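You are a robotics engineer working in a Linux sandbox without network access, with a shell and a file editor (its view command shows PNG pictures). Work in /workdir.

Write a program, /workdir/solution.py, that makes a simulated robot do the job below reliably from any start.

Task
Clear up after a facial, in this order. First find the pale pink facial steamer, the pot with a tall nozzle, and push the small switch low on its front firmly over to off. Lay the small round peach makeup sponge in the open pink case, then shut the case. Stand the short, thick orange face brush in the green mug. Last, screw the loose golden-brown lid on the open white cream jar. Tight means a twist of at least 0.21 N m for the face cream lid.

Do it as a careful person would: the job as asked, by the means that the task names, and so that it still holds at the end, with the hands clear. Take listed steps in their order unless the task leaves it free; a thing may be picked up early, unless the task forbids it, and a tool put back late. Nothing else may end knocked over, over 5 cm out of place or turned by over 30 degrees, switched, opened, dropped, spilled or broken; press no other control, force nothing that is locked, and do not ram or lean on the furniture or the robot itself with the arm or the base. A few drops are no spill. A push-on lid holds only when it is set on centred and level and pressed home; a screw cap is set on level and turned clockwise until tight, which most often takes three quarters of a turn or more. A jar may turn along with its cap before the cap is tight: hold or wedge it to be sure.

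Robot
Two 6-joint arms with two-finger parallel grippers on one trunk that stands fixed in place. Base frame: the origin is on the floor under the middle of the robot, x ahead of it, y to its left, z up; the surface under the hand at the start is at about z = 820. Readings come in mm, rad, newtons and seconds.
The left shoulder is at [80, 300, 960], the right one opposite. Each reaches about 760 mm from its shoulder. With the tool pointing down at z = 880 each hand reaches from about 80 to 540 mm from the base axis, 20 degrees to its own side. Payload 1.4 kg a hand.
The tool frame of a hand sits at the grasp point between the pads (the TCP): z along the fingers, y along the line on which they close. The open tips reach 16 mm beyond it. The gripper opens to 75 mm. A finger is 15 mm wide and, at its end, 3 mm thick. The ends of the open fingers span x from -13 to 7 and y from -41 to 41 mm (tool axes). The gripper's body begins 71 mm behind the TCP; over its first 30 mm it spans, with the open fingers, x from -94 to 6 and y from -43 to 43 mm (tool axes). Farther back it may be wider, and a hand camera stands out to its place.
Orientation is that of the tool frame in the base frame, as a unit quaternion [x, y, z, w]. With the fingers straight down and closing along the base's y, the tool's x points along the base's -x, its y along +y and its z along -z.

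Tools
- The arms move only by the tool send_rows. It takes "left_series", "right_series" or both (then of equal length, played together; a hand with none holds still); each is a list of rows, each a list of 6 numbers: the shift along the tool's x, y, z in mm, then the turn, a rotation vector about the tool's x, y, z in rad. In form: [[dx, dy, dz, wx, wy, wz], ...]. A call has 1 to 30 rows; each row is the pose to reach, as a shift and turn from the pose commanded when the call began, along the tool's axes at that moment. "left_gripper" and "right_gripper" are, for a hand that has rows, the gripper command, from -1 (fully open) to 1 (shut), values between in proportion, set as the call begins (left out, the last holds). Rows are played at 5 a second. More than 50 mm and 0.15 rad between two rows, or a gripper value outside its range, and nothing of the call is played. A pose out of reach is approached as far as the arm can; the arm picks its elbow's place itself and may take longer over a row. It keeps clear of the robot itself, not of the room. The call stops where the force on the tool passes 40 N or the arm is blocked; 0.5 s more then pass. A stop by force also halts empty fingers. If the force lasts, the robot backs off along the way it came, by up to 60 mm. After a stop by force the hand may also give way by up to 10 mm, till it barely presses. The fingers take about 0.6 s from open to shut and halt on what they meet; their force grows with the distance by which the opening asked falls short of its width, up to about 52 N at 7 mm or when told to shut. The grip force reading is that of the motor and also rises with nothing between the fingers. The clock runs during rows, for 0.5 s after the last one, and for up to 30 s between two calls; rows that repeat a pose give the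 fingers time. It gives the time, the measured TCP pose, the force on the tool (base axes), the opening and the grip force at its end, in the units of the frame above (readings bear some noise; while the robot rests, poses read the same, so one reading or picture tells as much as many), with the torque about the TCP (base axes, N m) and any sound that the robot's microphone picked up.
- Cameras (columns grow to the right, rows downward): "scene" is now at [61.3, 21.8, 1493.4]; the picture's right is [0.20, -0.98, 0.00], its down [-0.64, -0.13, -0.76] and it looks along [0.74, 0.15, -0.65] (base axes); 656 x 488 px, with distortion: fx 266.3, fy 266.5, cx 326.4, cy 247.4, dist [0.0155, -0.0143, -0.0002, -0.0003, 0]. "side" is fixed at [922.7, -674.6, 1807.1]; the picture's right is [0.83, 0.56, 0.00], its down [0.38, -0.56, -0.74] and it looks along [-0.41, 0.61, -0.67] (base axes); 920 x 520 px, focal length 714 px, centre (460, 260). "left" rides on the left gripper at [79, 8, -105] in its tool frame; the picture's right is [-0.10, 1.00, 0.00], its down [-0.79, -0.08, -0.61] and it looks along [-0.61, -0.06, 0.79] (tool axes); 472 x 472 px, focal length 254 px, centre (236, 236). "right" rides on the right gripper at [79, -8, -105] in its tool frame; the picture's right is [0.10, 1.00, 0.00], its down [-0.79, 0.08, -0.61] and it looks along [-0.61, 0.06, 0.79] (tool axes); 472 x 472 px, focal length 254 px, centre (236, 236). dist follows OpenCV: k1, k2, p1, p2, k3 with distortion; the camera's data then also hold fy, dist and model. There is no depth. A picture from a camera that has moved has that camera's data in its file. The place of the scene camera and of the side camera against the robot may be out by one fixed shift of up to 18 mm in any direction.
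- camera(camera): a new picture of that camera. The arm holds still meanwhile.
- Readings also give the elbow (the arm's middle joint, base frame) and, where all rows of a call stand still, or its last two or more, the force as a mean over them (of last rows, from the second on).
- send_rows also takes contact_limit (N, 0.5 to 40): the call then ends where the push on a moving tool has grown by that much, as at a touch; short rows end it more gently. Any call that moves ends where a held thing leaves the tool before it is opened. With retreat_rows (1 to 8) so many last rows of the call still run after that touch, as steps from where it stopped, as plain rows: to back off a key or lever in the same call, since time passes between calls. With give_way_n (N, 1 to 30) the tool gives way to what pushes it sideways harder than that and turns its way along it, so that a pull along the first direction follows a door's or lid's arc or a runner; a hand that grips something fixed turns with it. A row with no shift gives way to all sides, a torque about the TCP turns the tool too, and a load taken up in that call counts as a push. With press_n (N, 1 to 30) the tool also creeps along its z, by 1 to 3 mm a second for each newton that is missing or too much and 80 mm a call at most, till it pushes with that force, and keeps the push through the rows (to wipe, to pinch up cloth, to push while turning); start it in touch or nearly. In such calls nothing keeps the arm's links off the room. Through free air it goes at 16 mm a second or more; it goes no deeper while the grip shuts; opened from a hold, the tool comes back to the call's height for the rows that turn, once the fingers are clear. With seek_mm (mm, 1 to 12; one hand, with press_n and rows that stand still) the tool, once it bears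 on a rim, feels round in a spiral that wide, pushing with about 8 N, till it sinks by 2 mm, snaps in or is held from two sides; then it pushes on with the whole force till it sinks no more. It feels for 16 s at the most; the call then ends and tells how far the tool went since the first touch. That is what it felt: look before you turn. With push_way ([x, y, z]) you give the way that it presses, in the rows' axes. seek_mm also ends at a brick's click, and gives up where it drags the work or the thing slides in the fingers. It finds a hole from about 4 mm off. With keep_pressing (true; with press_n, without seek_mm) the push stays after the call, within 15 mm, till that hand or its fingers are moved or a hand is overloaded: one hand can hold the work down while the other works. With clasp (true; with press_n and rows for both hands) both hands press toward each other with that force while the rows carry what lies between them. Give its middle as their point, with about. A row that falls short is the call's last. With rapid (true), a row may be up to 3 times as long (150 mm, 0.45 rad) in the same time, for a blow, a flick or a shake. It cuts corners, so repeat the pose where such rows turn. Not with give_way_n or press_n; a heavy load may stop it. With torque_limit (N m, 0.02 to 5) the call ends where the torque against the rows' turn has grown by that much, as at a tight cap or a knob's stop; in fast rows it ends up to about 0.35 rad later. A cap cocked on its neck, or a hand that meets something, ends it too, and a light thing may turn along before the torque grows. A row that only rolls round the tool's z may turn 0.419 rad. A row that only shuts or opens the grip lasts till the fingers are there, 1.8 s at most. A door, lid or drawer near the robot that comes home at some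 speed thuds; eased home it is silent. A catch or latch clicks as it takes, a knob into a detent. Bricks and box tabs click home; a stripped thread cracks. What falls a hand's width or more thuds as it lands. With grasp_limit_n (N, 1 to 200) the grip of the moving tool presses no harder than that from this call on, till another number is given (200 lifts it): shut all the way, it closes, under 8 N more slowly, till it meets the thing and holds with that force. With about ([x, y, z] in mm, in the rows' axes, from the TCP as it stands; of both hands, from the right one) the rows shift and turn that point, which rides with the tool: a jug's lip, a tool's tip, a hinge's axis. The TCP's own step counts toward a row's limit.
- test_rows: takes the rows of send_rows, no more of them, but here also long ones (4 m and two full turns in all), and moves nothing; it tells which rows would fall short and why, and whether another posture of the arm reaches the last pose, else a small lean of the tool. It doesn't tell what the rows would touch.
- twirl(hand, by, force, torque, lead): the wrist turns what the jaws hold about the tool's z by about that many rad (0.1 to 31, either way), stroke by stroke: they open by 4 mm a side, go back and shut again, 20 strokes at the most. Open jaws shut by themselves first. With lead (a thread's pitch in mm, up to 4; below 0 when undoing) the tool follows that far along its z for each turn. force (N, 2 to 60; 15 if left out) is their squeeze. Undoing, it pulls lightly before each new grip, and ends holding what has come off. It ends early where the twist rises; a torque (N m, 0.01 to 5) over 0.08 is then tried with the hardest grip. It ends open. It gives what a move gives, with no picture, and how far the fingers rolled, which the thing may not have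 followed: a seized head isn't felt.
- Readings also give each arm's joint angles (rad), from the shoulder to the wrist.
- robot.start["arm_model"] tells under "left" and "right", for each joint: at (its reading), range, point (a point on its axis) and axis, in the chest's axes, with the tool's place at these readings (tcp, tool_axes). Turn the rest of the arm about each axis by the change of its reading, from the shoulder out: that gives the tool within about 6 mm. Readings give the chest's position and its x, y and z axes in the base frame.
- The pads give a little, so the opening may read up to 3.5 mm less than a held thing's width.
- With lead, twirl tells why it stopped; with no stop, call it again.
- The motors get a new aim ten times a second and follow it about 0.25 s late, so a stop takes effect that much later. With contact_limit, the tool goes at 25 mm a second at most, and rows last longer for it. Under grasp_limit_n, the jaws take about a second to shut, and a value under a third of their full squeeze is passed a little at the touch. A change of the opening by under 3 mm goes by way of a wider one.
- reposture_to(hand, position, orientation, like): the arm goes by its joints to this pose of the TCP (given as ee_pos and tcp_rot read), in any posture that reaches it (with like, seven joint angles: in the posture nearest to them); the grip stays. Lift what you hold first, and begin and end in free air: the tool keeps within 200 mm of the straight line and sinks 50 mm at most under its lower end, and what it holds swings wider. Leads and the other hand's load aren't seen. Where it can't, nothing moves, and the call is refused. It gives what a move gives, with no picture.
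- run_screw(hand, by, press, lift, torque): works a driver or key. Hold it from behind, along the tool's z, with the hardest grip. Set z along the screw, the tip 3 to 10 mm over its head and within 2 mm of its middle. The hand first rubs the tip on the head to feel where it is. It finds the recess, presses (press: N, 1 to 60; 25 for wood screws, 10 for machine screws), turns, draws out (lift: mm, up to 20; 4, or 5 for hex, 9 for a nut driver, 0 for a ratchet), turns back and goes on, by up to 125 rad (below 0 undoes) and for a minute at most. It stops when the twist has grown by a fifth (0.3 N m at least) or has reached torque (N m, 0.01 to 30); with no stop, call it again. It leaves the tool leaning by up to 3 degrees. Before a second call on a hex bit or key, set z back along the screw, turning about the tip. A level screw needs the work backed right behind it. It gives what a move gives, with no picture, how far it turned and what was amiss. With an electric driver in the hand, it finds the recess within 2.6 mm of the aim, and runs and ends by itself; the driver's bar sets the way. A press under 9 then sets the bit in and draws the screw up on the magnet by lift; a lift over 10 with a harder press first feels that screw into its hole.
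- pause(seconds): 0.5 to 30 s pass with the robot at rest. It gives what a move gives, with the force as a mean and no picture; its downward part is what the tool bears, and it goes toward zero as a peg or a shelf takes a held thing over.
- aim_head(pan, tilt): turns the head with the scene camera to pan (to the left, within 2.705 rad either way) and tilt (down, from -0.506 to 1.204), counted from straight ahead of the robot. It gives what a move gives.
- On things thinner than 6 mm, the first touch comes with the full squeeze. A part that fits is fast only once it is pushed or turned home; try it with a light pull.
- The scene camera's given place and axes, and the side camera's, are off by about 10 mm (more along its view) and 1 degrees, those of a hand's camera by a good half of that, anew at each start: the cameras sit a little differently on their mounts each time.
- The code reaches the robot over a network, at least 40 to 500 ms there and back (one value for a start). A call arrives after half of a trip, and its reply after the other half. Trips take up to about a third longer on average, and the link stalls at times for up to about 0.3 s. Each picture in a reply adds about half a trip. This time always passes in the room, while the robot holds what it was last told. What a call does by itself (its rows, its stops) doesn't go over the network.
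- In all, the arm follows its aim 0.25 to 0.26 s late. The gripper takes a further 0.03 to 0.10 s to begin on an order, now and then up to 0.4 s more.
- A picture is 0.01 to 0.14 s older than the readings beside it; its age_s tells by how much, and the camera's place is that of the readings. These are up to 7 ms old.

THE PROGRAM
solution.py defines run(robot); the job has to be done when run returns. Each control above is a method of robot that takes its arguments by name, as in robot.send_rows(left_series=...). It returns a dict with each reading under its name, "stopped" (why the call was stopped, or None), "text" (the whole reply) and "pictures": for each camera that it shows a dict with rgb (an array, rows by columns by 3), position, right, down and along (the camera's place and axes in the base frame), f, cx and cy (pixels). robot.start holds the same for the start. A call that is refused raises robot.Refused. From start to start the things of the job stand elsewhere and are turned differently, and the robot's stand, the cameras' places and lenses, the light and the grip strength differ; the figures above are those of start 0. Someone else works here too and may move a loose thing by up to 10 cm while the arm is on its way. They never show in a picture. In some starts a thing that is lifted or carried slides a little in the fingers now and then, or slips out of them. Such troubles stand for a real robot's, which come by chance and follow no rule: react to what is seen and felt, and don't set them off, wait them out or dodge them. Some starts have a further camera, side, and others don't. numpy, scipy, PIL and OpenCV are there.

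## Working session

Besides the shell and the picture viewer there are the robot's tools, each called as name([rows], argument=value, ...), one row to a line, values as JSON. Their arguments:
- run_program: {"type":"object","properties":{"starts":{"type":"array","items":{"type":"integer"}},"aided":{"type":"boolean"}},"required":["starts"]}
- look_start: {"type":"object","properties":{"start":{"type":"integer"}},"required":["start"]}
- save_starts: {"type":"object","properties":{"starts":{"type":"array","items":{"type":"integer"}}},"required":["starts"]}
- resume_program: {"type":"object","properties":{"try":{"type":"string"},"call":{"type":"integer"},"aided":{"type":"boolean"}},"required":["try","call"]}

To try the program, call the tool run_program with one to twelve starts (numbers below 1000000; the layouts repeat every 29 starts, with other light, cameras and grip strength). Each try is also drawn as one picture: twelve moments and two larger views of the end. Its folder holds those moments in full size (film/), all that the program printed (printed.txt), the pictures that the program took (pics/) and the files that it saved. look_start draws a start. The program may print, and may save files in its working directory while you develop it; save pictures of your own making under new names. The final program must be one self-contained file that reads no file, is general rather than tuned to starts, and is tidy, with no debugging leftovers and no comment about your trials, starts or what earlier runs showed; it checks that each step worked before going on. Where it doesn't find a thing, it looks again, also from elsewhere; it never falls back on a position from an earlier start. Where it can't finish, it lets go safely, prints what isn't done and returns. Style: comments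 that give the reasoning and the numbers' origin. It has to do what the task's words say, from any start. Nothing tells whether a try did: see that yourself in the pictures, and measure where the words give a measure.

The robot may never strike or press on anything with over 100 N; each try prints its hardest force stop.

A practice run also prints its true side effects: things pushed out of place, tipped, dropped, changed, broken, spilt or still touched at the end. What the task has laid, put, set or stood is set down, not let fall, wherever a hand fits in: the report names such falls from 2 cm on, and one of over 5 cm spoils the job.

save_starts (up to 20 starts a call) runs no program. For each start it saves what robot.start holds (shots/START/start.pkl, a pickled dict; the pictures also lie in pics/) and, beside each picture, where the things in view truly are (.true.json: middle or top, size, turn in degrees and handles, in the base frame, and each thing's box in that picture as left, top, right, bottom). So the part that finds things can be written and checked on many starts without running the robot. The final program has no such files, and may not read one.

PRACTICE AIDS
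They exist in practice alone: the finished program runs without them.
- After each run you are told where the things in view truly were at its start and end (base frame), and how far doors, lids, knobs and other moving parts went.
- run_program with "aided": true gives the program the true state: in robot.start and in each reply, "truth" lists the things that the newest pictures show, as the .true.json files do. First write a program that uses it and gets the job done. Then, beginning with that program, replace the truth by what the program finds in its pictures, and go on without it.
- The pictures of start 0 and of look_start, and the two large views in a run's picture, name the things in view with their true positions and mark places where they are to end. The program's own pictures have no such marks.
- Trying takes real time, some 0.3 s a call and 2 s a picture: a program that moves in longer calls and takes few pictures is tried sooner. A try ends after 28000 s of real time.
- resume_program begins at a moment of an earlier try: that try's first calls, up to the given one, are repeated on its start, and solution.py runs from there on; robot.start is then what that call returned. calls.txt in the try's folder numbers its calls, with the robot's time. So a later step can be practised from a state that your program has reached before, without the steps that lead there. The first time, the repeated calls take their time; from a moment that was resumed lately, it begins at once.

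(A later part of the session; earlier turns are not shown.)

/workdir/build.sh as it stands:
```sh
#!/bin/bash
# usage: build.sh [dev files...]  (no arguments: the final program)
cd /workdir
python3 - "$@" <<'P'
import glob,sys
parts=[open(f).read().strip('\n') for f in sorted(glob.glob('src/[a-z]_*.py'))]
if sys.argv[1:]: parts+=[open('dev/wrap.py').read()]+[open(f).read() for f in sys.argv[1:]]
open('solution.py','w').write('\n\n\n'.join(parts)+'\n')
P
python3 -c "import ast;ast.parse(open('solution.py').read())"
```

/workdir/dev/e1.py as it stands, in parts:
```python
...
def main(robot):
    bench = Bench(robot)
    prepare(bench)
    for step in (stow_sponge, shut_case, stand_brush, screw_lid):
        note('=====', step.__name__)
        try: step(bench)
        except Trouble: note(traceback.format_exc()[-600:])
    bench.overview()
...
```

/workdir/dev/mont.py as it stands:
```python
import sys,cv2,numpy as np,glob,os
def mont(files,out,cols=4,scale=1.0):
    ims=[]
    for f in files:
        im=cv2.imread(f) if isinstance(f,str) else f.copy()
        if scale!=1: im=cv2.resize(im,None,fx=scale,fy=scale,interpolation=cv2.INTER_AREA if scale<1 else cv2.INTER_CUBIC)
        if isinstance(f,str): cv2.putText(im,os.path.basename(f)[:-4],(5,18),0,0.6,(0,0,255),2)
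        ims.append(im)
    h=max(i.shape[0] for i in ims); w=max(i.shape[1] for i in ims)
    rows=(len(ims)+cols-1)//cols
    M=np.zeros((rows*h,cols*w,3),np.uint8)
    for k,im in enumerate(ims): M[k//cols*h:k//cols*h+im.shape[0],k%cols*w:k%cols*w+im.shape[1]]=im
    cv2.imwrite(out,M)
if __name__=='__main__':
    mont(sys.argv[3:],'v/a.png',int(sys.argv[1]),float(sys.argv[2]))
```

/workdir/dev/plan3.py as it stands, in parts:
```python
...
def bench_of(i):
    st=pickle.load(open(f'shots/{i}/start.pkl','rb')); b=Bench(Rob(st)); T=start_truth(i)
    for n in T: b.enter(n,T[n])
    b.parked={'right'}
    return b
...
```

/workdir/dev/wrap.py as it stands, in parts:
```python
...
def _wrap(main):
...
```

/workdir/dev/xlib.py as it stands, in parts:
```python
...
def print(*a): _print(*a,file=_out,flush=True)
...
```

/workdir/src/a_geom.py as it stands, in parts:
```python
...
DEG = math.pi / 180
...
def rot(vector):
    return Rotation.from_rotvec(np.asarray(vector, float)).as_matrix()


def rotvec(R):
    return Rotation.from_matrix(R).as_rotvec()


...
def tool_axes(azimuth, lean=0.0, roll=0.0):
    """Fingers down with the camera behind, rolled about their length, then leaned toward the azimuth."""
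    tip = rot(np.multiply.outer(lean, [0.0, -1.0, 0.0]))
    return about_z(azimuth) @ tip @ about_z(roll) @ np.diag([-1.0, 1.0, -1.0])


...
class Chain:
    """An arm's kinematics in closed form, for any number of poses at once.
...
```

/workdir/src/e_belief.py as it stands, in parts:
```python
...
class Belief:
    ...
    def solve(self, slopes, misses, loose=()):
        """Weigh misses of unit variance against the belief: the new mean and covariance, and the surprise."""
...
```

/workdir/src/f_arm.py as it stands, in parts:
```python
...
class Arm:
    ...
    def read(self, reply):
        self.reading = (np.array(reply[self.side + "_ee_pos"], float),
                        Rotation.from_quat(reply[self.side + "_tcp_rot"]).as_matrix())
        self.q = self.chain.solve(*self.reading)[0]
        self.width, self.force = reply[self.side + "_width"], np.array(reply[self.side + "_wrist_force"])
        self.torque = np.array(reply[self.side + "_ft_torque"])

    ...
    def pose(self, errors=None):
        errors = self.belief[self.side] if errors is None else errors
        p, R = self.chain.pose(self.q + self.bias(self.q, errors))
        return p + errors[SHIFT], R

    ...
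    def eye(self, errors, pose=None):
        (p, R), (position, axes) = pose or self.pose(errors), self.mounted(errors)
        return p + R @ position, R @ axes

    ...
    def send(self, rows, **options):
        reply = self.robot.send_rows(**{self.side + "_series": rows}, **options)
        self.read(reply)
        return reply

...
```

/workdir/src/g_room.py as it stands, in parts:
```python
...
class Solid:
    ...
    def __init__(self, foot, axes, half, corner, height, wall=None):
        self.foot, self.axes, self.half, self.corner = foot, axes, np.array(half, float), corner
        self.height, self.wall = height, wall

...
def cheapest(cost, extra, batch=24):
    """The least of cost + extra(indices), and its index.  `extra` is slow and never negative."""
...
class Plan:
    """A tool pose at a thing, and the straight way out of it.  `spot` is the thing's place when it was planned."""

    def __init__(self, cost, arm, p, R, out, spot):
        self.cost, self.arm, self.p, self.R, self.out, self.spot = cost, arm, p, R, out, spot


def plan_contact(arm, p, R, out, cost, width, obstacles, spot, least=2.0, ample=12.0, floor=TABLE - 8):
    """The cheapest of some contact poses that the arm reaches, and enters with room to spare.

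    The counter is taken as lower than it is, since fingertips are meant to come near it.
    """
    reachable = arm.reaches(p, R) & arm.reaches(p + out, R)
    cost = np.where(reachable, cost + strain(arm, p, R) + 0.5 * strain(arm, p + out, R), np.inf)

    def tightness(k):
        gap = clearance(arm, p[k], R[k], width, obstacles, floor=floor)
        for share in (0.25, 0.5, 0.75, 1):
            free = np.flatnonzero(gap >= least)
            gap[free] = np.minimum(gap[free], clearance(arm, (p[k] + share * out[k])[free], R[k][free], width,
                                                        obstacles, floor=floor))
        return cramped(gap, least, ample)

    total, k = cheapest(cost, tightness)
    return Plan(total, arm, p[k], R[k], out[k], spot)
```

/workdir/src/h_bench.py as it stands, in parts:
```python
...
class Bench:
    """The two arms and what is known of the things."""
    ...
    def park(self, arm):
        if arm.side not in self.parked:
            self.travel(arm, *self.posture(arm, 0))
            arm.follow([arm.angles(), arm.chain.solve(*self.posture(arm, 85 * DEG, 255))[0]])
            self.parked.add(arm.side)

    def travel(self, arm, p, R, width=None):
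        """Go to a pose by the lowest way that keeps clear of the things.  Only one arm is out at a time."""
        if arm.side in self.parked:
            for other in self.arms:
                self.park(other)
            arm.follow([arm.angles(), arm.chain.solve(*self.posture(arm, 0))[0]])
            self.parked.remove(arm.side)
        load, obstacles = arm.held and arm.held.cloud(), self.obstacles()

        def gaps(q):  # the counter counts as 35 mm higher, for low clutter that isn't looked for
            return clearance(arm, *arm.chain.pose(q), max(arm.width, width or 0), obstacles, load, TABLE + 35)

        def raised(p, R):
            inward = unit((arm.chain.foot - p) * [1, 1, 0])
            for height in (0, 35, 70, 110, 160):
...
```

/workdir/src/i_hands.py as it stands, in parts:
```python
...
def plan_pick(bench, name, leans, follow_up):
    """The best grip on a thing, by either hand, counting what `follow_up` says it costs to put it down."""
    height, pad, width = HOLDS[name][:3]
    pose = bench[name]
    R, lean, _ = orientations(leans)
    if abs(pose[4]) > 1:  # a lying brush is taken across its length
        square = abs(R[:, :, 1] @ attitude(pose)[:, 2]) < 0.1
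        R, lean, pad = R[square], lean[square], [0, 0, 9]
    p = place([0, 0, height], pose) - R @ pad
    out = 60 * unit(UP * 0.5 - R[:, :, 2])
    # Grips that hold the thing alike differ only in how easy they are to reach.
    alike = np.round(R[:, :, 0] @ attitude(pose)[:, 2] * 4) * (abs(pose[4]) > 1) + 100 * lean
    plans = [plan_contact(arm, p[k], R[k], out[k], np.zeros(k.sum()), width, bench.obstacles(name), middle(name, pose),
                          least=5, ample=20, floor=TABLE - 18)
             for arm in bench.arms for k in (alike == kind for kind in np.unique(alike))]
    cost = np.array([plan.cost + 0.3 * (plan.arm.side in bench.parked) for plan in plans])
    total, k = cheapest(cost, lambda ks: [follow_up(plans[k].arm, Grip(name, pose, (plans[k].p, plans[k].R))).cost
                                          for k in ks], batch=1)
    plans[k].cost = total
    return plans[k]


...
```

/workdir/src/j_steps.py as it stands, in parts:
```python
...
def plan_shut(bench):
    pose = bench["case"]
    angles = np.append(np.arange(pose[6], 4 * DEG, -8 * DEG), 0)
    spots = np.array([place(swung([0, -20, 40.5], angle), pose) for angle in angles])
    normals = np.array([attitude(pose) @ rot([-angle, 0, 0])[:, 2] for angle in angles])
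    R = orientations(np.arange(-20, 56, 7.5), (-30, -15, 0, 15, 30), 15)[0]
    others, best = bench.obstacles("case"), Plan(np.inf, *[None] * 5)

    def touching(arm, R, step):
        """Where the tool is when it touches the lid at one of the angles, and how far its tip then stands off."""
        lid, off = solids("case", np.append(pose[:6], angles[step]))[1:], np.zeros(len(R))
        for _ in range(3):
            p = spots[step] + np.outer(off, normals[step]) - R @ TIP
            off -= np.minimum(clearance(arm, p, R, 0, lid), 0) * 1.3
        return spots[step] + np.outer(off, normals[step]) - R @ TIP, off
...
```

View /workdir/v/a.png

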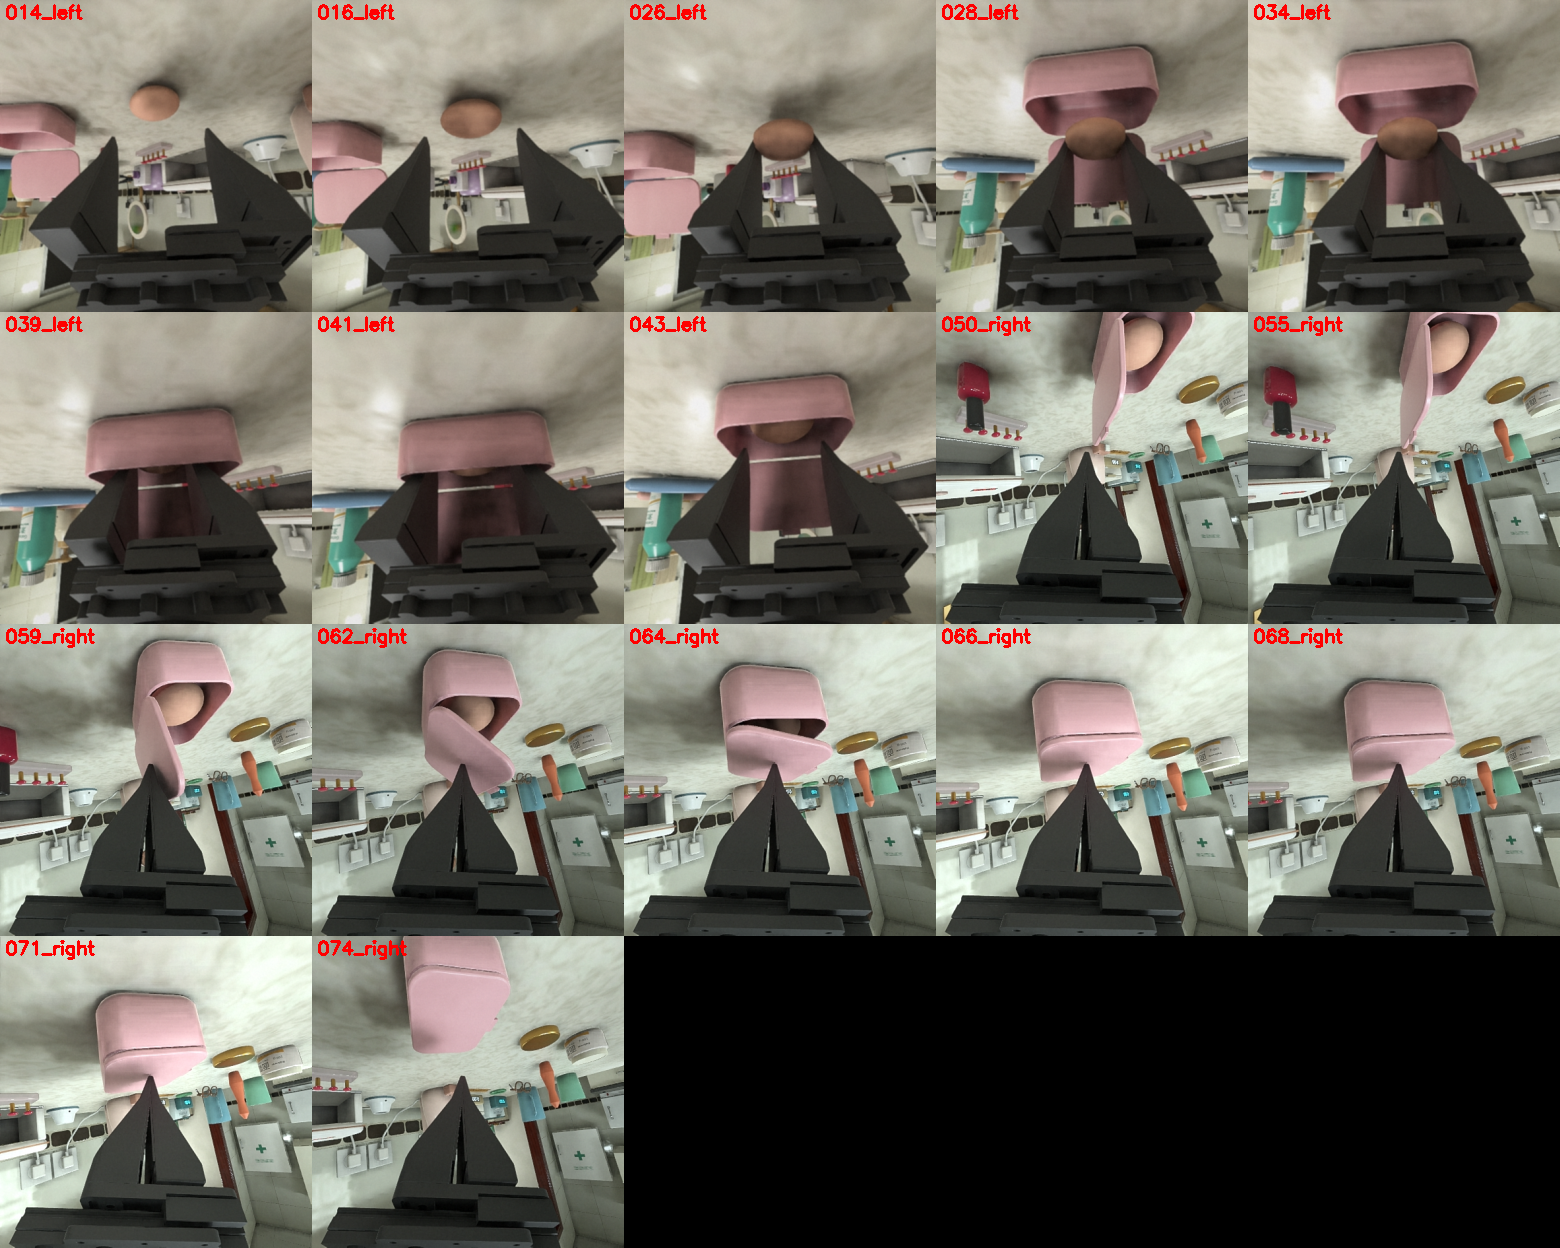

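```bash
cd /workdir && python3 - <<'P'
s=open('src/g_room.py').read()
s=s.replace('''    total, k = cheapest(cost, tightness)
    return Plan(total, arm, p[k], R[k], out[k], spot)''','''    total, k = cheapest(cost, tightness)
    return Plan(total, arm, p[k], R[k], out[k], spot) if total < np.inf else Plan()''')
s=s.replace("def __init__(self, cost, arm, p, R, out, spot):","def __init__(self, cost=np.inf, arm=None, p=None, R=None, out=None, spot=None):")
open('src/g_room.py','w').write(s)
s=open('src/i_hands.py').read()
s=s.replace("cost = np.array([plan.cost + 0.3 * (plan.arm.side in bench.parked) for plan in plans])","cost = np.array([plan.cost + 0.3 * (plan.arm in bench.parked) for plan in plans])")
open('src/i_hands.py','w').write(s)
s=open('src/j_steps.py').read()
s=s.replace("Plan(np.inf, *[None] * 5)","Plan()").replace("arm.side in bench.parked","arm in bench.parked")
open('src/j_steps.py','w').write(s)
s=open('src/h_bench.py').read()
s=s.replace("arm.side not in self.parked","arm not in self.parked").replace("parked.add(arm.side)","parked.add(arm)").replace("arm.side in self.parked","arm in self.parked").replace("parked.remove(arm.side)","parked.remove(arm)")
open('src/h_bench.py','w').write(s)
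s=open('dev/e1.py').read()
s=s.replace("(stow_sponge, shut_case, stand_brush, screw_lid)","(stand_brush, screw_lid)")
open('dev/e1.py','w').write(s)
s=open('dev/plan3.py').read()
s=s.replace("b.parked={'right'}","b.parked={b.arms[1]}")
open('dev/plan3.py','w').write(s)
P
./build.sh dev/e1.py
```

```text
(no output)
```

run_program(starts=[0], aided=true)

```text
start 0: the program ran to its end; ended at 180 s after 144 calls; force stops 0; side effects: cab jar1 was pushed out of place; picture: runs/010_start0/film.png
truly, at the start (base frame, mm): steamer switch middle [726.0, 165.0, 836.0], turned to 9.0 degrees (shut -9.0, open 9.0); makeup sponge middle [610.0, 30.0, 834.0]; travel soap case top [507.0, -102.0, 823.0], turned -140.0 degrees; travel soap case lid middle [533.0, -133.0, 892.0], turned to 100.0 degrees (shut 0.0, open 140.0); silicone face brush middle [509.0, 258.0, 879.0], turned -180.0 degrees; mint mug top [508.0, 537.0, 824.0], turned 56.0 degrees; face cream jar middle [417.0, 175.0, 843.0], turned 44.0 degrees; electric toothbrush middle [419.0, -380.0, 840.0], turned -90.0 degrees; mouthwash bottle middle [450.0, -450.0, 904.0], turned -90.0 degrees; mouthwash cap middle [450.0, -450.0, 982.0], turned -90.0 degrees; electric toothbrush middle [429.0, -495.0, 840.0], turned -90.0 degrees; face cream lid middle [470.0, 90.0, 826.0], turned -90.0 degrees; travel soap case middle [507.0, -102.0, 838.0], turned -140.0 degrees; tooth mug middle [517.0, 550.0, 869.0], turned 56.0 degrees; nail polish cap middle [650.0, -200.0, 858.0], turned -90.0 degrees; folded glasses middle [650.0, 420.0, 841.0], turned -85.0 degrees
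truly, at the end (base frame, mm): steamer switch middle [726.0, 165.0, 836.0], turned to 9.0 degrees (shut -9.0, open 9.0); makeup sponge middle [610.0, 30.0, 834.0]; travel soap case top [507.0, -102.0, 823.0], turned -140.0 degrees; travel soap case lid middle [533.0, -133.0, 892.0], turned to 100.0 degrees (shut 0.0, open 140.0); silicone face brush middle [518.0, 343.0, 834.0], turned 174.0 degrees; mint mug top [508.0, 537.0, 824.0], turned 56.0 degrees; face cream jar middle [546.0, 234.0, 843.0], turned -91.0 degrees; mouthwash cap middle [450.0, -450.0, 982.0], turned -90.0 degrees; mouthwash bottle middle [450.0, -450.0, 904.0], turned -90.0 degrees; hand soap pump middle [509.0, -550.0, 975.0], slid to -0.0 (shut 0.0, open 12.0); toothbrush middle [450.0, -651.0, 827.0], turned -90.0 degrees
truly, parts that move: steamer switch turns from -9 (shut) to 9 (open) degrees: 9 at the start, 9 to 9 on the way, 9 at the end; travel soap case lid turns from 0 (shut) to 140 (open) degrees: 100 at the start, 100 to 100 on the way, 100 at the end; hand soap pump slides from 0 (shut) to 12 (open) mm: -0 at the start, -0 to -0 on the way, -0 at the end; left bench drawer slides from 0 (shut) to 400 (open) mm: 0 at the start, 0 to 0 on the way, 0 at the end; middle bench drawer slides from 0 (shut) to 400 (open) mm: 0 at the start, 0 to 0 on the way, 0 at the end; UV start key slides from 0 (shut) to 3 (open) mm: -0 at the start, -0 to -0 on the way, -0 at the end
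```

```bash
cd /workdir && cat runs/010_start0/out.txt | grep -v '^pic\|^clock' | cut -c1-250 | head -70; python3 dev/mont.py 5 0.66 $(ls runs/010_start0/pics/*.png | tail -n +6 | head -20)
```

```text
#3 travel left [ 360.  300. 1030.] q [ 0. 84. 73. -0. -0. -0.] lean 12
#5 travel right [ 360. -300. 1030.] q [-0. 84. 73. -0.  0.  0.] lean 12
#8 look scene  brush:0.83/1.00 case:0.98/0.94 jar:0.81/0.81 lid:0.92/1.00 mug:0.97/1.00 sponge:0.96/1.00 steamer:0.90/0.74
===== stand_brush
raceback (most recent call last): |   File "solution.py", line 1408, in main |     try: step(bench) |          ~~~~^^^^^^^ |   File "solution.py", line 1269, in stand_brush |     arm = pick(bench, "brush", lambda: plan_pick(bench, "brush", np.arange(
===== screw_lid
#8 travel left [460.2 101.5 897.7] q [-26.  48.  51. -13.  -1.  -3.] lean 10
#11 look left ('lid',) lid:0.98/1.00/5.0 sponge:0.96/1.00/5.8
#14 settle 3x [465.7  95.  865. ] err [ 0.3  0.  -1.9] [-0.2  0.2 -0.3] F [ 7.4 -3.9  0.8]
#15 look left ('lid',) lid:0.98/1.00/1.2 sponge:0.96/0.83/1.3
#17 settle 2x [467.9  93.  847.1] err [-0.9 -0.6 -0.7] [ 0.1 -0.  -0.1] F [-0.1  1.4  1.3]
#18 settle 1x [468.8  92.4 838.1] err [-0.6 -0.2  0.5] [ 0.1 -0.   0.2] F [-0.3  0.   2.8]
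#21 look left () lid:0.99/1.00 jar:0.83/0.83/1.0
    held [-0.6  0.1 13. ] [-9.   0.3] w 59.8
#21 travel left [417.2 177.1 920.9] q [-18.  64.  72. -16.   3.  18.] lean 9
#23 look left ('jar',) lid:0.98/1.00 jar:0.89/0.89/1.7
    held [-0.8 -0.1 13.1] [-9.3 -0.1] w 59.8
#26 settle 3x [416.8 175.5 910.4] err [-0.8  0.3  0. ] [-0.1  0.1  0.4] F [-3.5  1.6  0. ]
#27 look left ('jar',) lid:0.98/1.00 jar:0.92/0.92/1.1
    held [-0.6 -0.  12.8] [-9.3 -0.1] w 59.8
#33 settle 6x [416.2 174.7 893.7] err [-1.2 -0.1 -1.8] [ 0.   0.4 -0.2] F [-2.5  1.5 -1.5]
#34 look left ('jar',) lid:0.98/1.00 jar:-
    held [-0.7 -0.1 13. ] [-9.4 -0. ] w 59.8
#40 settle 6x [416.  174.7 888.8] err [ 1.7 -0.1  2.2] [-0.2 -0.4 -0.1] F [ 2.2 -1.5 -0.7]
down lid foot [ 2.7 -0.5 50.4] F [ 3.  -1.  -0.5] T [0.04, 0.08, 0.0] w 59.8 None roll 16 [('face cream lid', [420.0, 175.0, 877.0], -61.0, 0), ('face cream jar', [417.0, 175.0, 843.0], 44.0, 0)]
down lid foot [ 1.7  0.1 46.8] F [1.7 0.1 0.1] T [-0.03, 0.04, 0.03] w 59.8 None roll 16 [('face cream lid', [419.0, 175.0, 874.0], -61.0, 0), ('face cream jar', [417.0, 175.0, 843.0], 44.0, 0)]
down lid foot [ 3.3 -0.8 45.8] F [0.3 0.8 2. ] T [0.04, 0.07, -0.02] w 59.8 None roll 16 [('face cream lid', [421.0, 175.0, 873.0], -61.0, 0), ('face cream jar', [417.0, 175.0, 843.0], 43.0, 0)]
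down lid foot [ 3.3 -1.  45.7] F [ 1.5 -0.2  3.9] T [0.03, 0.15, 0.0] w 59.8 None roll 16 [('face cream lid', [421.0, 175.0, 873.0], -61.0, 0), ('face cream jar', [417.0, 175.0, 843.0], 43.0, 0)]
stroke 0 lid foot [ 5.6 -1.  40. ] F [-5.5  1.5 11.4] T [-0.15, -0.13, 0.03] w 59.8 None roll -41 [('face cream lid', [423.0, 176.0, 869.0], -121.0, 10), ('face cream jar', [422.0, 178.0, 843.0], 11.0, 0)]
eased 4 lid foot [ 5.4 -0.8 40.9] F [-7.   1.9  3.8] T [-0.09, -0.06, 0.01] w 59.8 None roll -41 [('face cream lid', [423.0, 176.0, 869.0], -121.0, 10), ('face cream jar', [422.0, 178.0, 843.0], 11.0, 0)]
opened lid foot [ 3.8 -0.1 35.3] F [-1.9  0.7  2.7] T [-0.03, 0.02, 0.04] w 71.9 None roll -41 [('face cream lid', [422.0, 176.0, 869.0], -121.0, 10), ('face cream jar', [422.0, 178.0, 843.0], 11.0, 0)]
#59 settle 6x [416.2 174.6 879.5] err [-0.9  0.2 -1.4] [-0.1  0.3  0.1] F [ 2.1 -0.3 -1.1]
shut lid foot [-1.6  0.  39.1] F [0.7 0.1 0.1] T [0.05, -0.01, -0.02] w 60.8 None roll 16 [('face cream lid', [422.0, 177.0, 870.0], -121.0, 10), ('face cream jar', [422.0, 178.0, 843.0], 11.0, 0)]
stroke 1 lid foot [13.3 -7.7 37.1] F [ 3.1 -1.2 10.9] T [-0.13, 0.15, 0.12] w 60.8 None roll -40 [('face cream lid', [433.0, 164.0, 869.0], 180.0, 12), ('face cream jar', [435.0, 166.0, 843.0], -30.0, 0)]
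eased 3 lid foot [13.  -7.5 37.6] F [-2.3  0.1  2.9] T [-0.12, -0.04, 0.1] w 60.8 None roll -40 [('face cream lid', [433.0, 164.0, 869.0], 179.0, 12), ('face cream jar', [435.0, 166.0, 843.0], -30.0, 0)]
opened lid foot [ 6.3 -4.3 33.1] F [-1.   0.7  1.8] T [-0.06, -0.06, 0.06] w 71.9 None roll -40 [('face cream lid', [433.0, 164.0, 869.0], 179.0, 11), ('face cream jar', [435.0, 166.0, 843.0], -30.0, 0)]
#70 settle 3x [416.2 174.6 876.5] err [0.2 0.7 0.2] [0.  0.3 0.3] F [-0.6  0.5 -2.7]
shut lid foot [-0.7  0.2 40.9] F [ 1.6 -1.1 -0.2] T [0.0, 0.0, -0.02] w 52.7 None roll 17 [('face cream lid', [438.0, 176.0, 867.0], 173.0, 2), ('face cream jar', [437.0, 175.0, 844.0], -36.0, 2)]
stroke 2 lid foot [12.5  4.9 38. ] F [1.  2.4 9.7] T [-0.15, 0.21, 0.05] w 52.7 None roll -40 [('face cream lid', [442.0, 165.0, 866.0], 115.0, 1), ('face cream jar', [442.0, 165.0, 844.0], -62.0, 1)]
eased 3 lid foot [12.6  4.8 38.9] F [-1.4  2.2  3.5] T [-0.11, 0.0, 0.05] w 52.7 None roll -40 [('face cream lid', [442.0, 165.0, 866.0], 115.0, 1), ('face cream jar', [442.0, 165.0, 844.0], -62.0, 1)]
opened lid foot [ 6.9  2.3 33.2] F [-2.9  0.8  1.3] T [0.03, -0.02, 0.05] w 71.6 None roll -40 [('face cream lid', [442.0, 165.0, 865.0], 115.0, 0), ('face cream jar', [442.0, 165.0, 843.0], -62.0, 0)]
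#81 settle 3x [416.2 174.6 877.6] err [0.5 0.3 0. ] [-0.  -0.2  0.3] F [ 0.6  0.1 -0.3]
#82 send_rows STOPPED stopped in row 1 (left hand): the held thing left the tool; the commanded pose is now the measured one {}
shut lid foot [-3.7 -0.2 39.4] F [-5.5  1.1 -0.9] T [0.0, -0.06, 0.07] w 13.3 stopped in row 1 (left hand): the held thing left the tool; the commanded pose is now the measured one roll 17 [('face cream lid', [453.0, 176.0, 865.0], 112.0, 0), ('face 
stroke 3 lid foot [-2.8  8.7 32.3] F [-0.6  1.  10.4] T [-0.05, -0.14, 0.05] w 0.0 None roll -40 [('face cream lid', [454.0, 176.0, 865.0], 113.0, 0), ('face cream jar', [454.0, 176.0, 843.0], -62.0, 0)]
eased 3 lid foot [-4.3  8.3 31.1] F [-6.2  2.3  1.5] T [0.04, -0.07, 0.07] w 0.0 None roll -40 [('face cream lid', [455.0, 175.0, 865.0], 113.0, 0), ('face cream jar', [455.0, 175.0, 843.0], -62.0, 0)]
opened lid foot [-4.8  3.4 27.5] F [-4.1  0.9  1.2] T [0.0, 0.03, 0.08] w 72.2 None roll -40 [('face cream lid', [487.0, 183.0, 865.0], 106.0, 0), ('face cream jar', [487.0, 183.0, 843.0], -69.0, 0)]
#94 settle 5x [416.2 174.6 872. ] err [ 0.5 -0.   0.4] [-0.1 -0.3  0.2] F [-0.1  0.  -1.1]
shut lid foot [ 0.1 -0.3 32.2] F [ 0.2 -0.3 -1.1] T [-0.03, -0.02, -0.01] w 0.0 None roll 16 [('face cream lid', [487.0, 183.0, 865.0], 106.0, 0), ('face cream jar', [487.0, 183.0, 843.0], -69.0, 0)]
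stroke 4 lid foot [ 2.3  1.2 -3.5] F [0.6 0.1 6.2] T [0.0, -0.03, 0.06] w 0.0 None roll -40 [('face cream lid', [487.0, 183.0, 865.0], 106.0, 0), ('face cream jar', [487.0, 183.0, 843.0], -69.0, 0)]
eased 2 lid foot [ 2.2  1.3 -3. ] F [ 0.2 -0.3  2.5] T [0.02, 0.02, 0.05] w 0.0 None roll -40 [('face cream lid', [487.0, 183.0, 865.0], 106.0, 0), ('face cream jar', [487.0, 183.0, 843.0], -69.0, 0)]
opened lid foot [ 6.9  1.6 -1. ] F [-1.7  0.8  2.1] T [0.07, -0.08, -0.03] w 71.9 None roll -42 [('face cream lid', [517.0, 201.0, 865.0], 110.0, 0), ('face cream jar', [517.0, 201.0, 843.0], -65.0, 0)]
#107 settle 6x [416.2 174.6 836.2] err [-6.1  2.   0.3] [ 0.2  1.2 -0.2] F [-13.3   2.7   2.5]
shut lid foot [ 54.1 -13.4  -0.5] F [-1.8  0.4  1.1] T [0.04, 0.09, -0.04] w 0.0 None roll 18 [('face cream lid', [517.0, 201.0, 865.0], 110.0, 0), ('face cream jar', [517.0, 201.0, 843.0], -65.0, 0)]
stroke 5 lid foot [ 54.3 -17.   -3. ] F [-11.    2.4  12.2] T [-0.04, -0.01, 0.06] w 0.0 None roll -40 [('face cream lid', [517.0, 201.0, 865.0], 110.0, 0), ('face cream jar', [517.0, 201.0, 843.0], -65.0, 0)]
eased 3 lid foot [ 54.1 -17.8  -2.1] F [-9.2  1.3  5.1] T [-0.03, -0.04, 0.05] w 0.0 None roll -40 [('face cream lid', [517.0, 201.0, 865.0], 110.0, 0), ('face cream jar', [517.0, 201.0, 843.0], -65.0, 0)]
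opened lid foot [ 24.7 -34.1   3.5] F [-9.1 -2.6 10.6] T [0.23, -0.2, 0.06] w 70.7 None roll -40 [('face cream lid', [517.0, 201.0, 865.0], 110.0, 0), ('face cream jar', [517.0, 201.0, 843.0], -65.0, 0)]
#121 settle 6x [416.2 174.6 835.6] err [-0.2  2.6  1.3] [ 0.8 -0.2 -0.1] F [5.8 3.8 6.7]
shut lid foot [-17.6  -6.6  -3.9] F [3.7 1.4 7.4] T [0.0, -0.07, 0.06] w 0.0 None roll 16 [('face cream lid', [521.0, 219.0, 865.0], 93.0, 0), ('face cream jar', [521.0, 219.0, 843.0], -81.0, 0)]
stroke 6 lid foot [-26.2 -12.1  -4.3] F [ 1.4 -0.5 11.3] T [0.08, -0.07, 0.05] w 0.0 None roll -40 [('face cream lid', [521.0, 219.0, 865.0], 93.0, 0), ('face cream jar', [521.0, 219.0, 843.0], -81.0, 0)]
eased 5 lid foot [-49.6  -2.9  -3.4] F [-1.7  1.3  2.7] T [-0.01, -0.06, 0.01] w 0.0 None roll -41 [('face cream lid', [521.0, 219.0, 865.0], 93.0, 0), ('face cream jar', [521.0, 219.0, 843.0], -81.0, 0)]
opened lid foot [-78.6 -17.    4.1] F [-1.  -4.5  7.1] T [0.14, -0.12, -0.07] w 71.9 None roll -40 [('face cream lid', [521.0, 219.0, 865.0], 93.0, 0), ('face cream jar', [521.0, 219.0, 843.0], -81.0, 0)]
#137 settle 6x [416.2 174.6 835.5] err [-14.1   4.6   0. ] [ 0.7  2.8 -1.3] F [-9.9 -3.4 14.1]
shut lid foot [87.7 33.6  1.6] F [-2.2  0.5  0.9] T [-0.01, 0.08, -0.02] w 0.0 None roll 17 [('face cream lid', [545.0, 227.0, 865.0], 95.0, 0), ('face cream jar', [545.0, 227.0, 843.0], -79.0, 0)]
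#141 look left () brush:- sponge:0.97/1.00/2.3 steamer:- switch:-
#141 travel left [ 360.  300. 1030.] q [ 0. 84. 73. -0. -0. -0.] lean 12
    MOVED ['brush']
#144 look scene  brush:- brush:0.85/0.96/42.0 case:0.98/0.94/1.7 jar:- jar:- mug:0.98/0.99/2.1 sponge:0.95/1.00/1.9 steamer:0.91/0.78/2.7 switch:0.55/0.67/7.1
cpu 5.52235694
```

View /workdir/v/a.png

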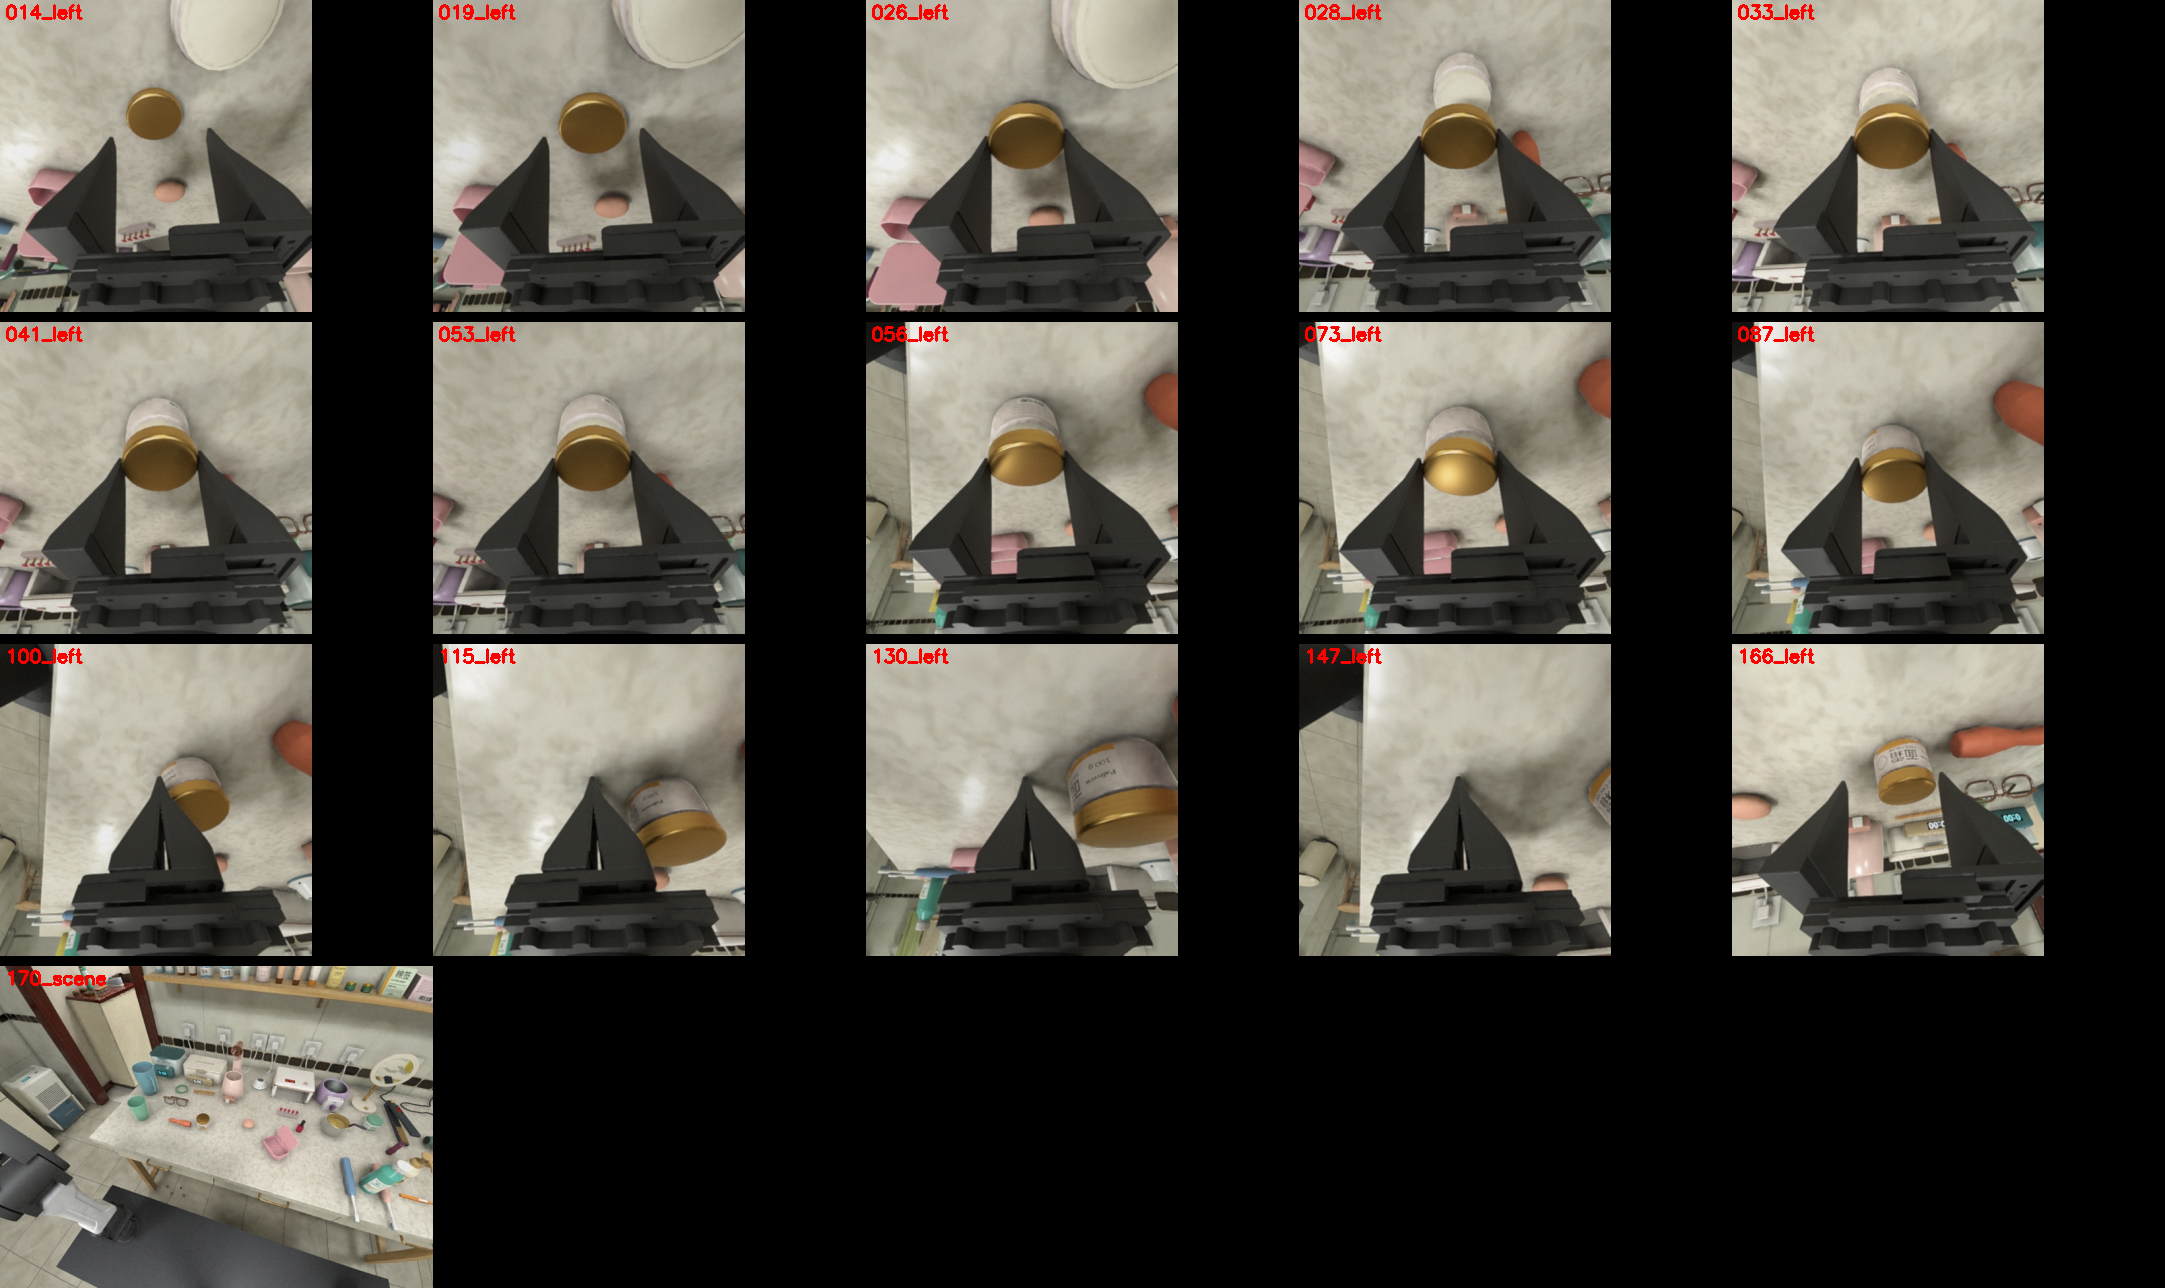

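```bash
cd /workdir && cat > dev/stiff.py <<'P'
from lib import *
import matplotlib
def jac(ch,q):
    p,R=ch.pose(q); P,RR=ch.pose(q+1e-5*np.eye(6))
    return np.vstack([(P-p).T/1e-5/1000, rotvec(RR@R.T).T/1e-5])
def series(d,side):
    L=pickle.load(open(f'runs/{d}/log.pkl','rb')); L=L[0] if isinstance(L,tuple) else L
    st=L[0][2]; ch=Chain(st['arm_model'][side],np.array(st['chest position']))
    rd=lambda r:(np.array(r[side+'_ee_pos'],float),Rotation.from_quat(r[side+'_tcp_rot']).as_matrix())
    p,R=rd(st); out=[]; ok=True; qprev=ch.solve(p,R)[0]
    for k,(nm,kw,r) in enumerate(L):
        if nm!='send_rows' or side+'_series' not in kw: continue
        rows=np.array(kw[side+'_series']); path=ch.solve(p+rows[:,:3]@R.T,R@rot(rows[:,3:]))[0]
        p,R=p+R@rows[-1,:3],R@rot(rows[-1,3:])
        if r['stopped'] or 'press_n' in kw or 'about' in kw: break
        q=ch.solve(*rd(r))[0]; tau=-jac(ch,q).T@np.r_[r[side+'_wrist_force'],r[side+'_ft_torque']]
        out.append((k,ch.solve(p,R)[0],q,tau,q-qprev,path)); qprev=q
    return out
if __name__=='__main__':
    for d in sys.argv[1:]:
        for k,qc,q,tau,dq,_ in series(d,'left'): print(k,np.degrees(qc-q).round(2),tau.round(2),np.degrees(dq).round(1))
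P
sed -i '/import matplotlib/d' dev/stiff.py; python3 dev/stiff.py 010_start0; python3 -c "import matplotlib; print(matplotlib.__version__)"
```

```text
1 [ 0.11  0.67 -0.8   0.66  0.23  0.1 ] [-0.32  0.14  1.14  1.18 -0.15  0.07] [-0.3 17.7 -3.4 12.1  0.2  0.5]
4 [ 0.1   0.79 -0.15  0.17  0.21 -0.13] [ 0.05  0.42 -0.38 -0.01  0.07 -0.06] [ 0.5  3.2 -4.2  4.5  0.2 -0. ]
5 [ 0.53  0.58  0.38  0.04 -0.28 -0.1 ] [ 0.17 -0.55  1.57  0.9   0.09 -0.  ] [85.3  9.4  9.9 -0.6 -0.6 -0.7]
9 [-0.43 -0.45 -0.47  0.27  0.26  0.3 ] [ 0.1  -0.03 -0.18 -0.23  0.03  0.06] [-84.9  -8.5  -8.7  -0.2   0.6   0.6]
10 [-0.05 -1.11 -1.9   0.85  0.02 -0.27] [-0.16  0.83 -2.19 -1.89 -0.05 -0.05] [-26.9 -36.4 -20.5 -13.2  -0.5  -3.2]
12 [-0.11 -0.69 -0.63 -0.12 -0.31 -0.39] [-0.34  0.95 -1.88 -1.46 -0.09 -0.04] [-0.6 -4.1 -0.5 -3.9 -0.1 -1.1]
13 [-0.13 -0.33  0.11 -0.11 -0.49 -0.17] [-0.15  1.58 -3.   -2.25 -0.11  0.04] [-0.   0.   0.5 -1.  -0.2 -0.3]
14 [-0.22 -0.06  0.14  0.01 -0.19  0.16] [ 0.03 -1.13  2.53  2.01 -0.05  0.03] [ 0.1  0.1  0.7 -0.1 -0.5 -0.1]
16 [-0.13 -0.94  0.22 -0.28  0.3   0.45] [ 0.16 -0.93  0.76  0.24  0.03 -0.03] [-0.4 -0.2  1.4 -2.4  0.1  0.2]
17 [ 0.03 -1.01 -0.07 -0.08  0.19  0.38] [-0.53 -0.44  0.06 -0.23 -0.13  0.06] [-0.  -0.8  0.4 -0.5  0.6  0.3]
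18 [ 0.1  -1.13 -0.18 -0.12  0.09  0.16] [ 0.1  -1.14  0.55 -0.13  0.02  0.03] [ 0.1 -0.7  0.5 -1.2  0.   0.2]
19 [ 0.07 -1.14 -0.22 -0.09  0.08  0.05] [-0.24 -1.03  0.7   0.1  -0.07 -0.01] [ 0.   0.   0.  -0.   0.   0.1]
20 [ 0.04  0.86 -0.88  0.35  0.09  0.17] [-0.01  1.08 -0.52  0.14  0.03 -0.01] [ 0.   0.1 -2.2  4.6 -0.  -0.1]
22 [0.09 0.72 0.29 0.25 0.35 0.77] [ 0.07 -0.52  1.67  1.3   0.03 -0.02] [ 8.7 21.8 17.7  2.   3.  20.3]
24 [ 0.09  0.07  0.53 -0.42  0.38  0.41] [-0.32 -0.36  1.07  0.74 -0.13  0.04] [-0.1 -0.   2.8 -1.3  1.1  0.6]
25 [ 0.17 -0.54  0.26 -0.38  0.25  0.11] [ 0.11  0.46 -1.34 -1.    0.11  0.01] [-0.1 -0.   0.5 -0.7  0.2 -0.1]
26 [ 0.12 -0.71  0.02 -0.35  0.27 -0.21] [-0.13  0.21 -1.13 -0.96 -0.03  0.06] [ 0.1 -0.5 -0.   0.  -0.2  0. ]
28 [ 0.27 -0.48  0.61 -0.72 -0.03 -0.57] [ 0.17 -0.63  0.54  0.07  0.09 -0.07] [-0.2 -0.8  2.4 -3.5 -0.  -0.2]
29 [ 0.19 -0.27  0.38 -0.45 -0.08 -0.39] [ 0.18 -0.21  0.28  0.07  0.08 -0.04] [ 0.2  0.   0.8 -0.7 -0.2 -0.5]
30 [ 0.15 -0.12  0.05 -0.15 -0.14 -0.24] [ 0.08  0.25 -0.7  -0.5  -0.    0.03] [-0.   0.1  0.1 -0.   0.   0. ]
31 [-0.    0.11 -0.12  0.   -0.05 -0.11] [ 0.12 -0.11 -0.11 -0.16  0.04 -0.01] [ 0.1 -0.1 -0.2  0.2 -0.2  0. ]
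32 [-0.12  0.32 -0.13 -0.06 -0.07 -0.01] [ 0.02  0.63 -0.26  0.17  0.04 -0.08] [-0.   0.  -0.2  0.2  0.1  0. ]
33 [-0.07  0.54 -0.25 -0.09  0.04  0.15] [-0.19  0.69 -1.19 -0.65 -0.09  0.09] [-0.2 -0.   0.1 -0.  -0.1 -0.1]
35 [-0.    0.67  0.71 -0.61  0.1   0.09] [-0.21 -0.06  0.75  0.63 -0.08  0.04] [-0.1 -0.1 -0.2 -0.7  0.2  0.3]
36 [-0.1   0.57  0.09 -0.13  0.17  0.06] [-0.32 -0.68  1.98  1.4  -0.11 -0.07] [ 0.2  0.2  1.6 -1.  -0.  -0. ]
37 [-0.04  0.5  -0.43  0.26  0.23 -0.  ] [-0.34  0.18  0.17  0.32 -0.12  0.05] [-0.2 -0.  -0.1  0.1  0.   0. ]
38 [-0.03  0.48 -0.8   0.34  0.36 -0.13] [-0.17  0.92 -0.85 -0.18 -0.07  0.06] [ 0.1 -0.1 -0.1  0.3 -0.1  0.1]
39 [-0.08  0.4  -0.4   0.18  0.42 -0.19] [ 0.22  0.55 -0.81 -0.41  0.11 -0.02] [ 0.1  0.1 -0.8  0.2  0.1 -0.1]
40 [-0.15  0.25 -0.1   0.17  0.48 -0.  ] [ 0.23  0.1   0.59  0.6   0.15 -0.1 ] [ 0.   0.1  0.1 -0.2  0.  -0.3]
41 [-0.17  0.14  0.43 -0.34  0.56  0.02] [-0.02  0.05  0.76  0.69 -0.02 -0.03] [ 0.  -0.1  0.1 -0.3 -0.1 -0. ]
42 [-0.2  -0.13  0.13 -0.3   0.56  0.05] [-0.28 -0.12  0.49  0.36 -0.07 -0.03] [ 0.   0.   0.9 -0.9 -0.  -0. ]
43 [-0.07 -0.37  0.5  -0.47  0.41  0.06] [-0.3  -0.64  0.41 -0.07 -0.15  0.06] [-0.1 -0.   0.2 -0.7  0.1 -0. ]
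44 [-0.03 -0.59  1.08 -1.28  0.41  0.03] [-0.12 -1.36  1.26  0.21 -0.02  0.  ] [-0. -0. -0. -0.  0.  0.]Traceback (most recent call last):
  File "<string>", line 1, in <module>
    import matplotlib; print(matplotlib.__version__)
    ^^^^^^^^^^^^^^^^^
ModuleNotFoundError: No module named 'matplotlib'
```

```bash
cd /workdir && cat > dev/e2.py <<'P'
def main(robot):
    bench = Bench(robot); arm = bench.arms[0]; ch = arm.chain; st = {'c': arm.reading}
    def go(qs):
        p0, R0 = st['c']; P, R = ch.pose(np.array(qs))
        r = arm.send([[*map(float, R0.T @ (p - p0)), *map(float, rotvec(R0.T @ A))] for p, A in zip(P, R)]); st['c'] = (P[-1], R[-1]); return r
    q = arm.q
    for p, R in ((arm.reading[0] + [-30, 0, 120], tool_axes(0., 10 * DEG)), (np.array([600, 200, 1000.]), tool_axes(-.2, 45 * DEG)), (np.array([380, 150, 960.]), tool_axes(-.4, 5 * DEG))):
        q1 = ch.solve(p, R)[0]; go(np.linspace(q, q1, 16)[1:]); q = q1
        amp = np.array([.7, 1.8, 1.1, 1.0, .9, .9]) * DEG
        for t in np.r_[np.linspace(0, 1, 6), np.linspace(1, -1, 11)[1:], np.linspace(-1, .2, 7)[1:]]:
            q = q1 + t * amp; go([q] * 4)
run = _wrap(main)
P
./build.sh dev/e2.py
```

```text
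(no output)
```

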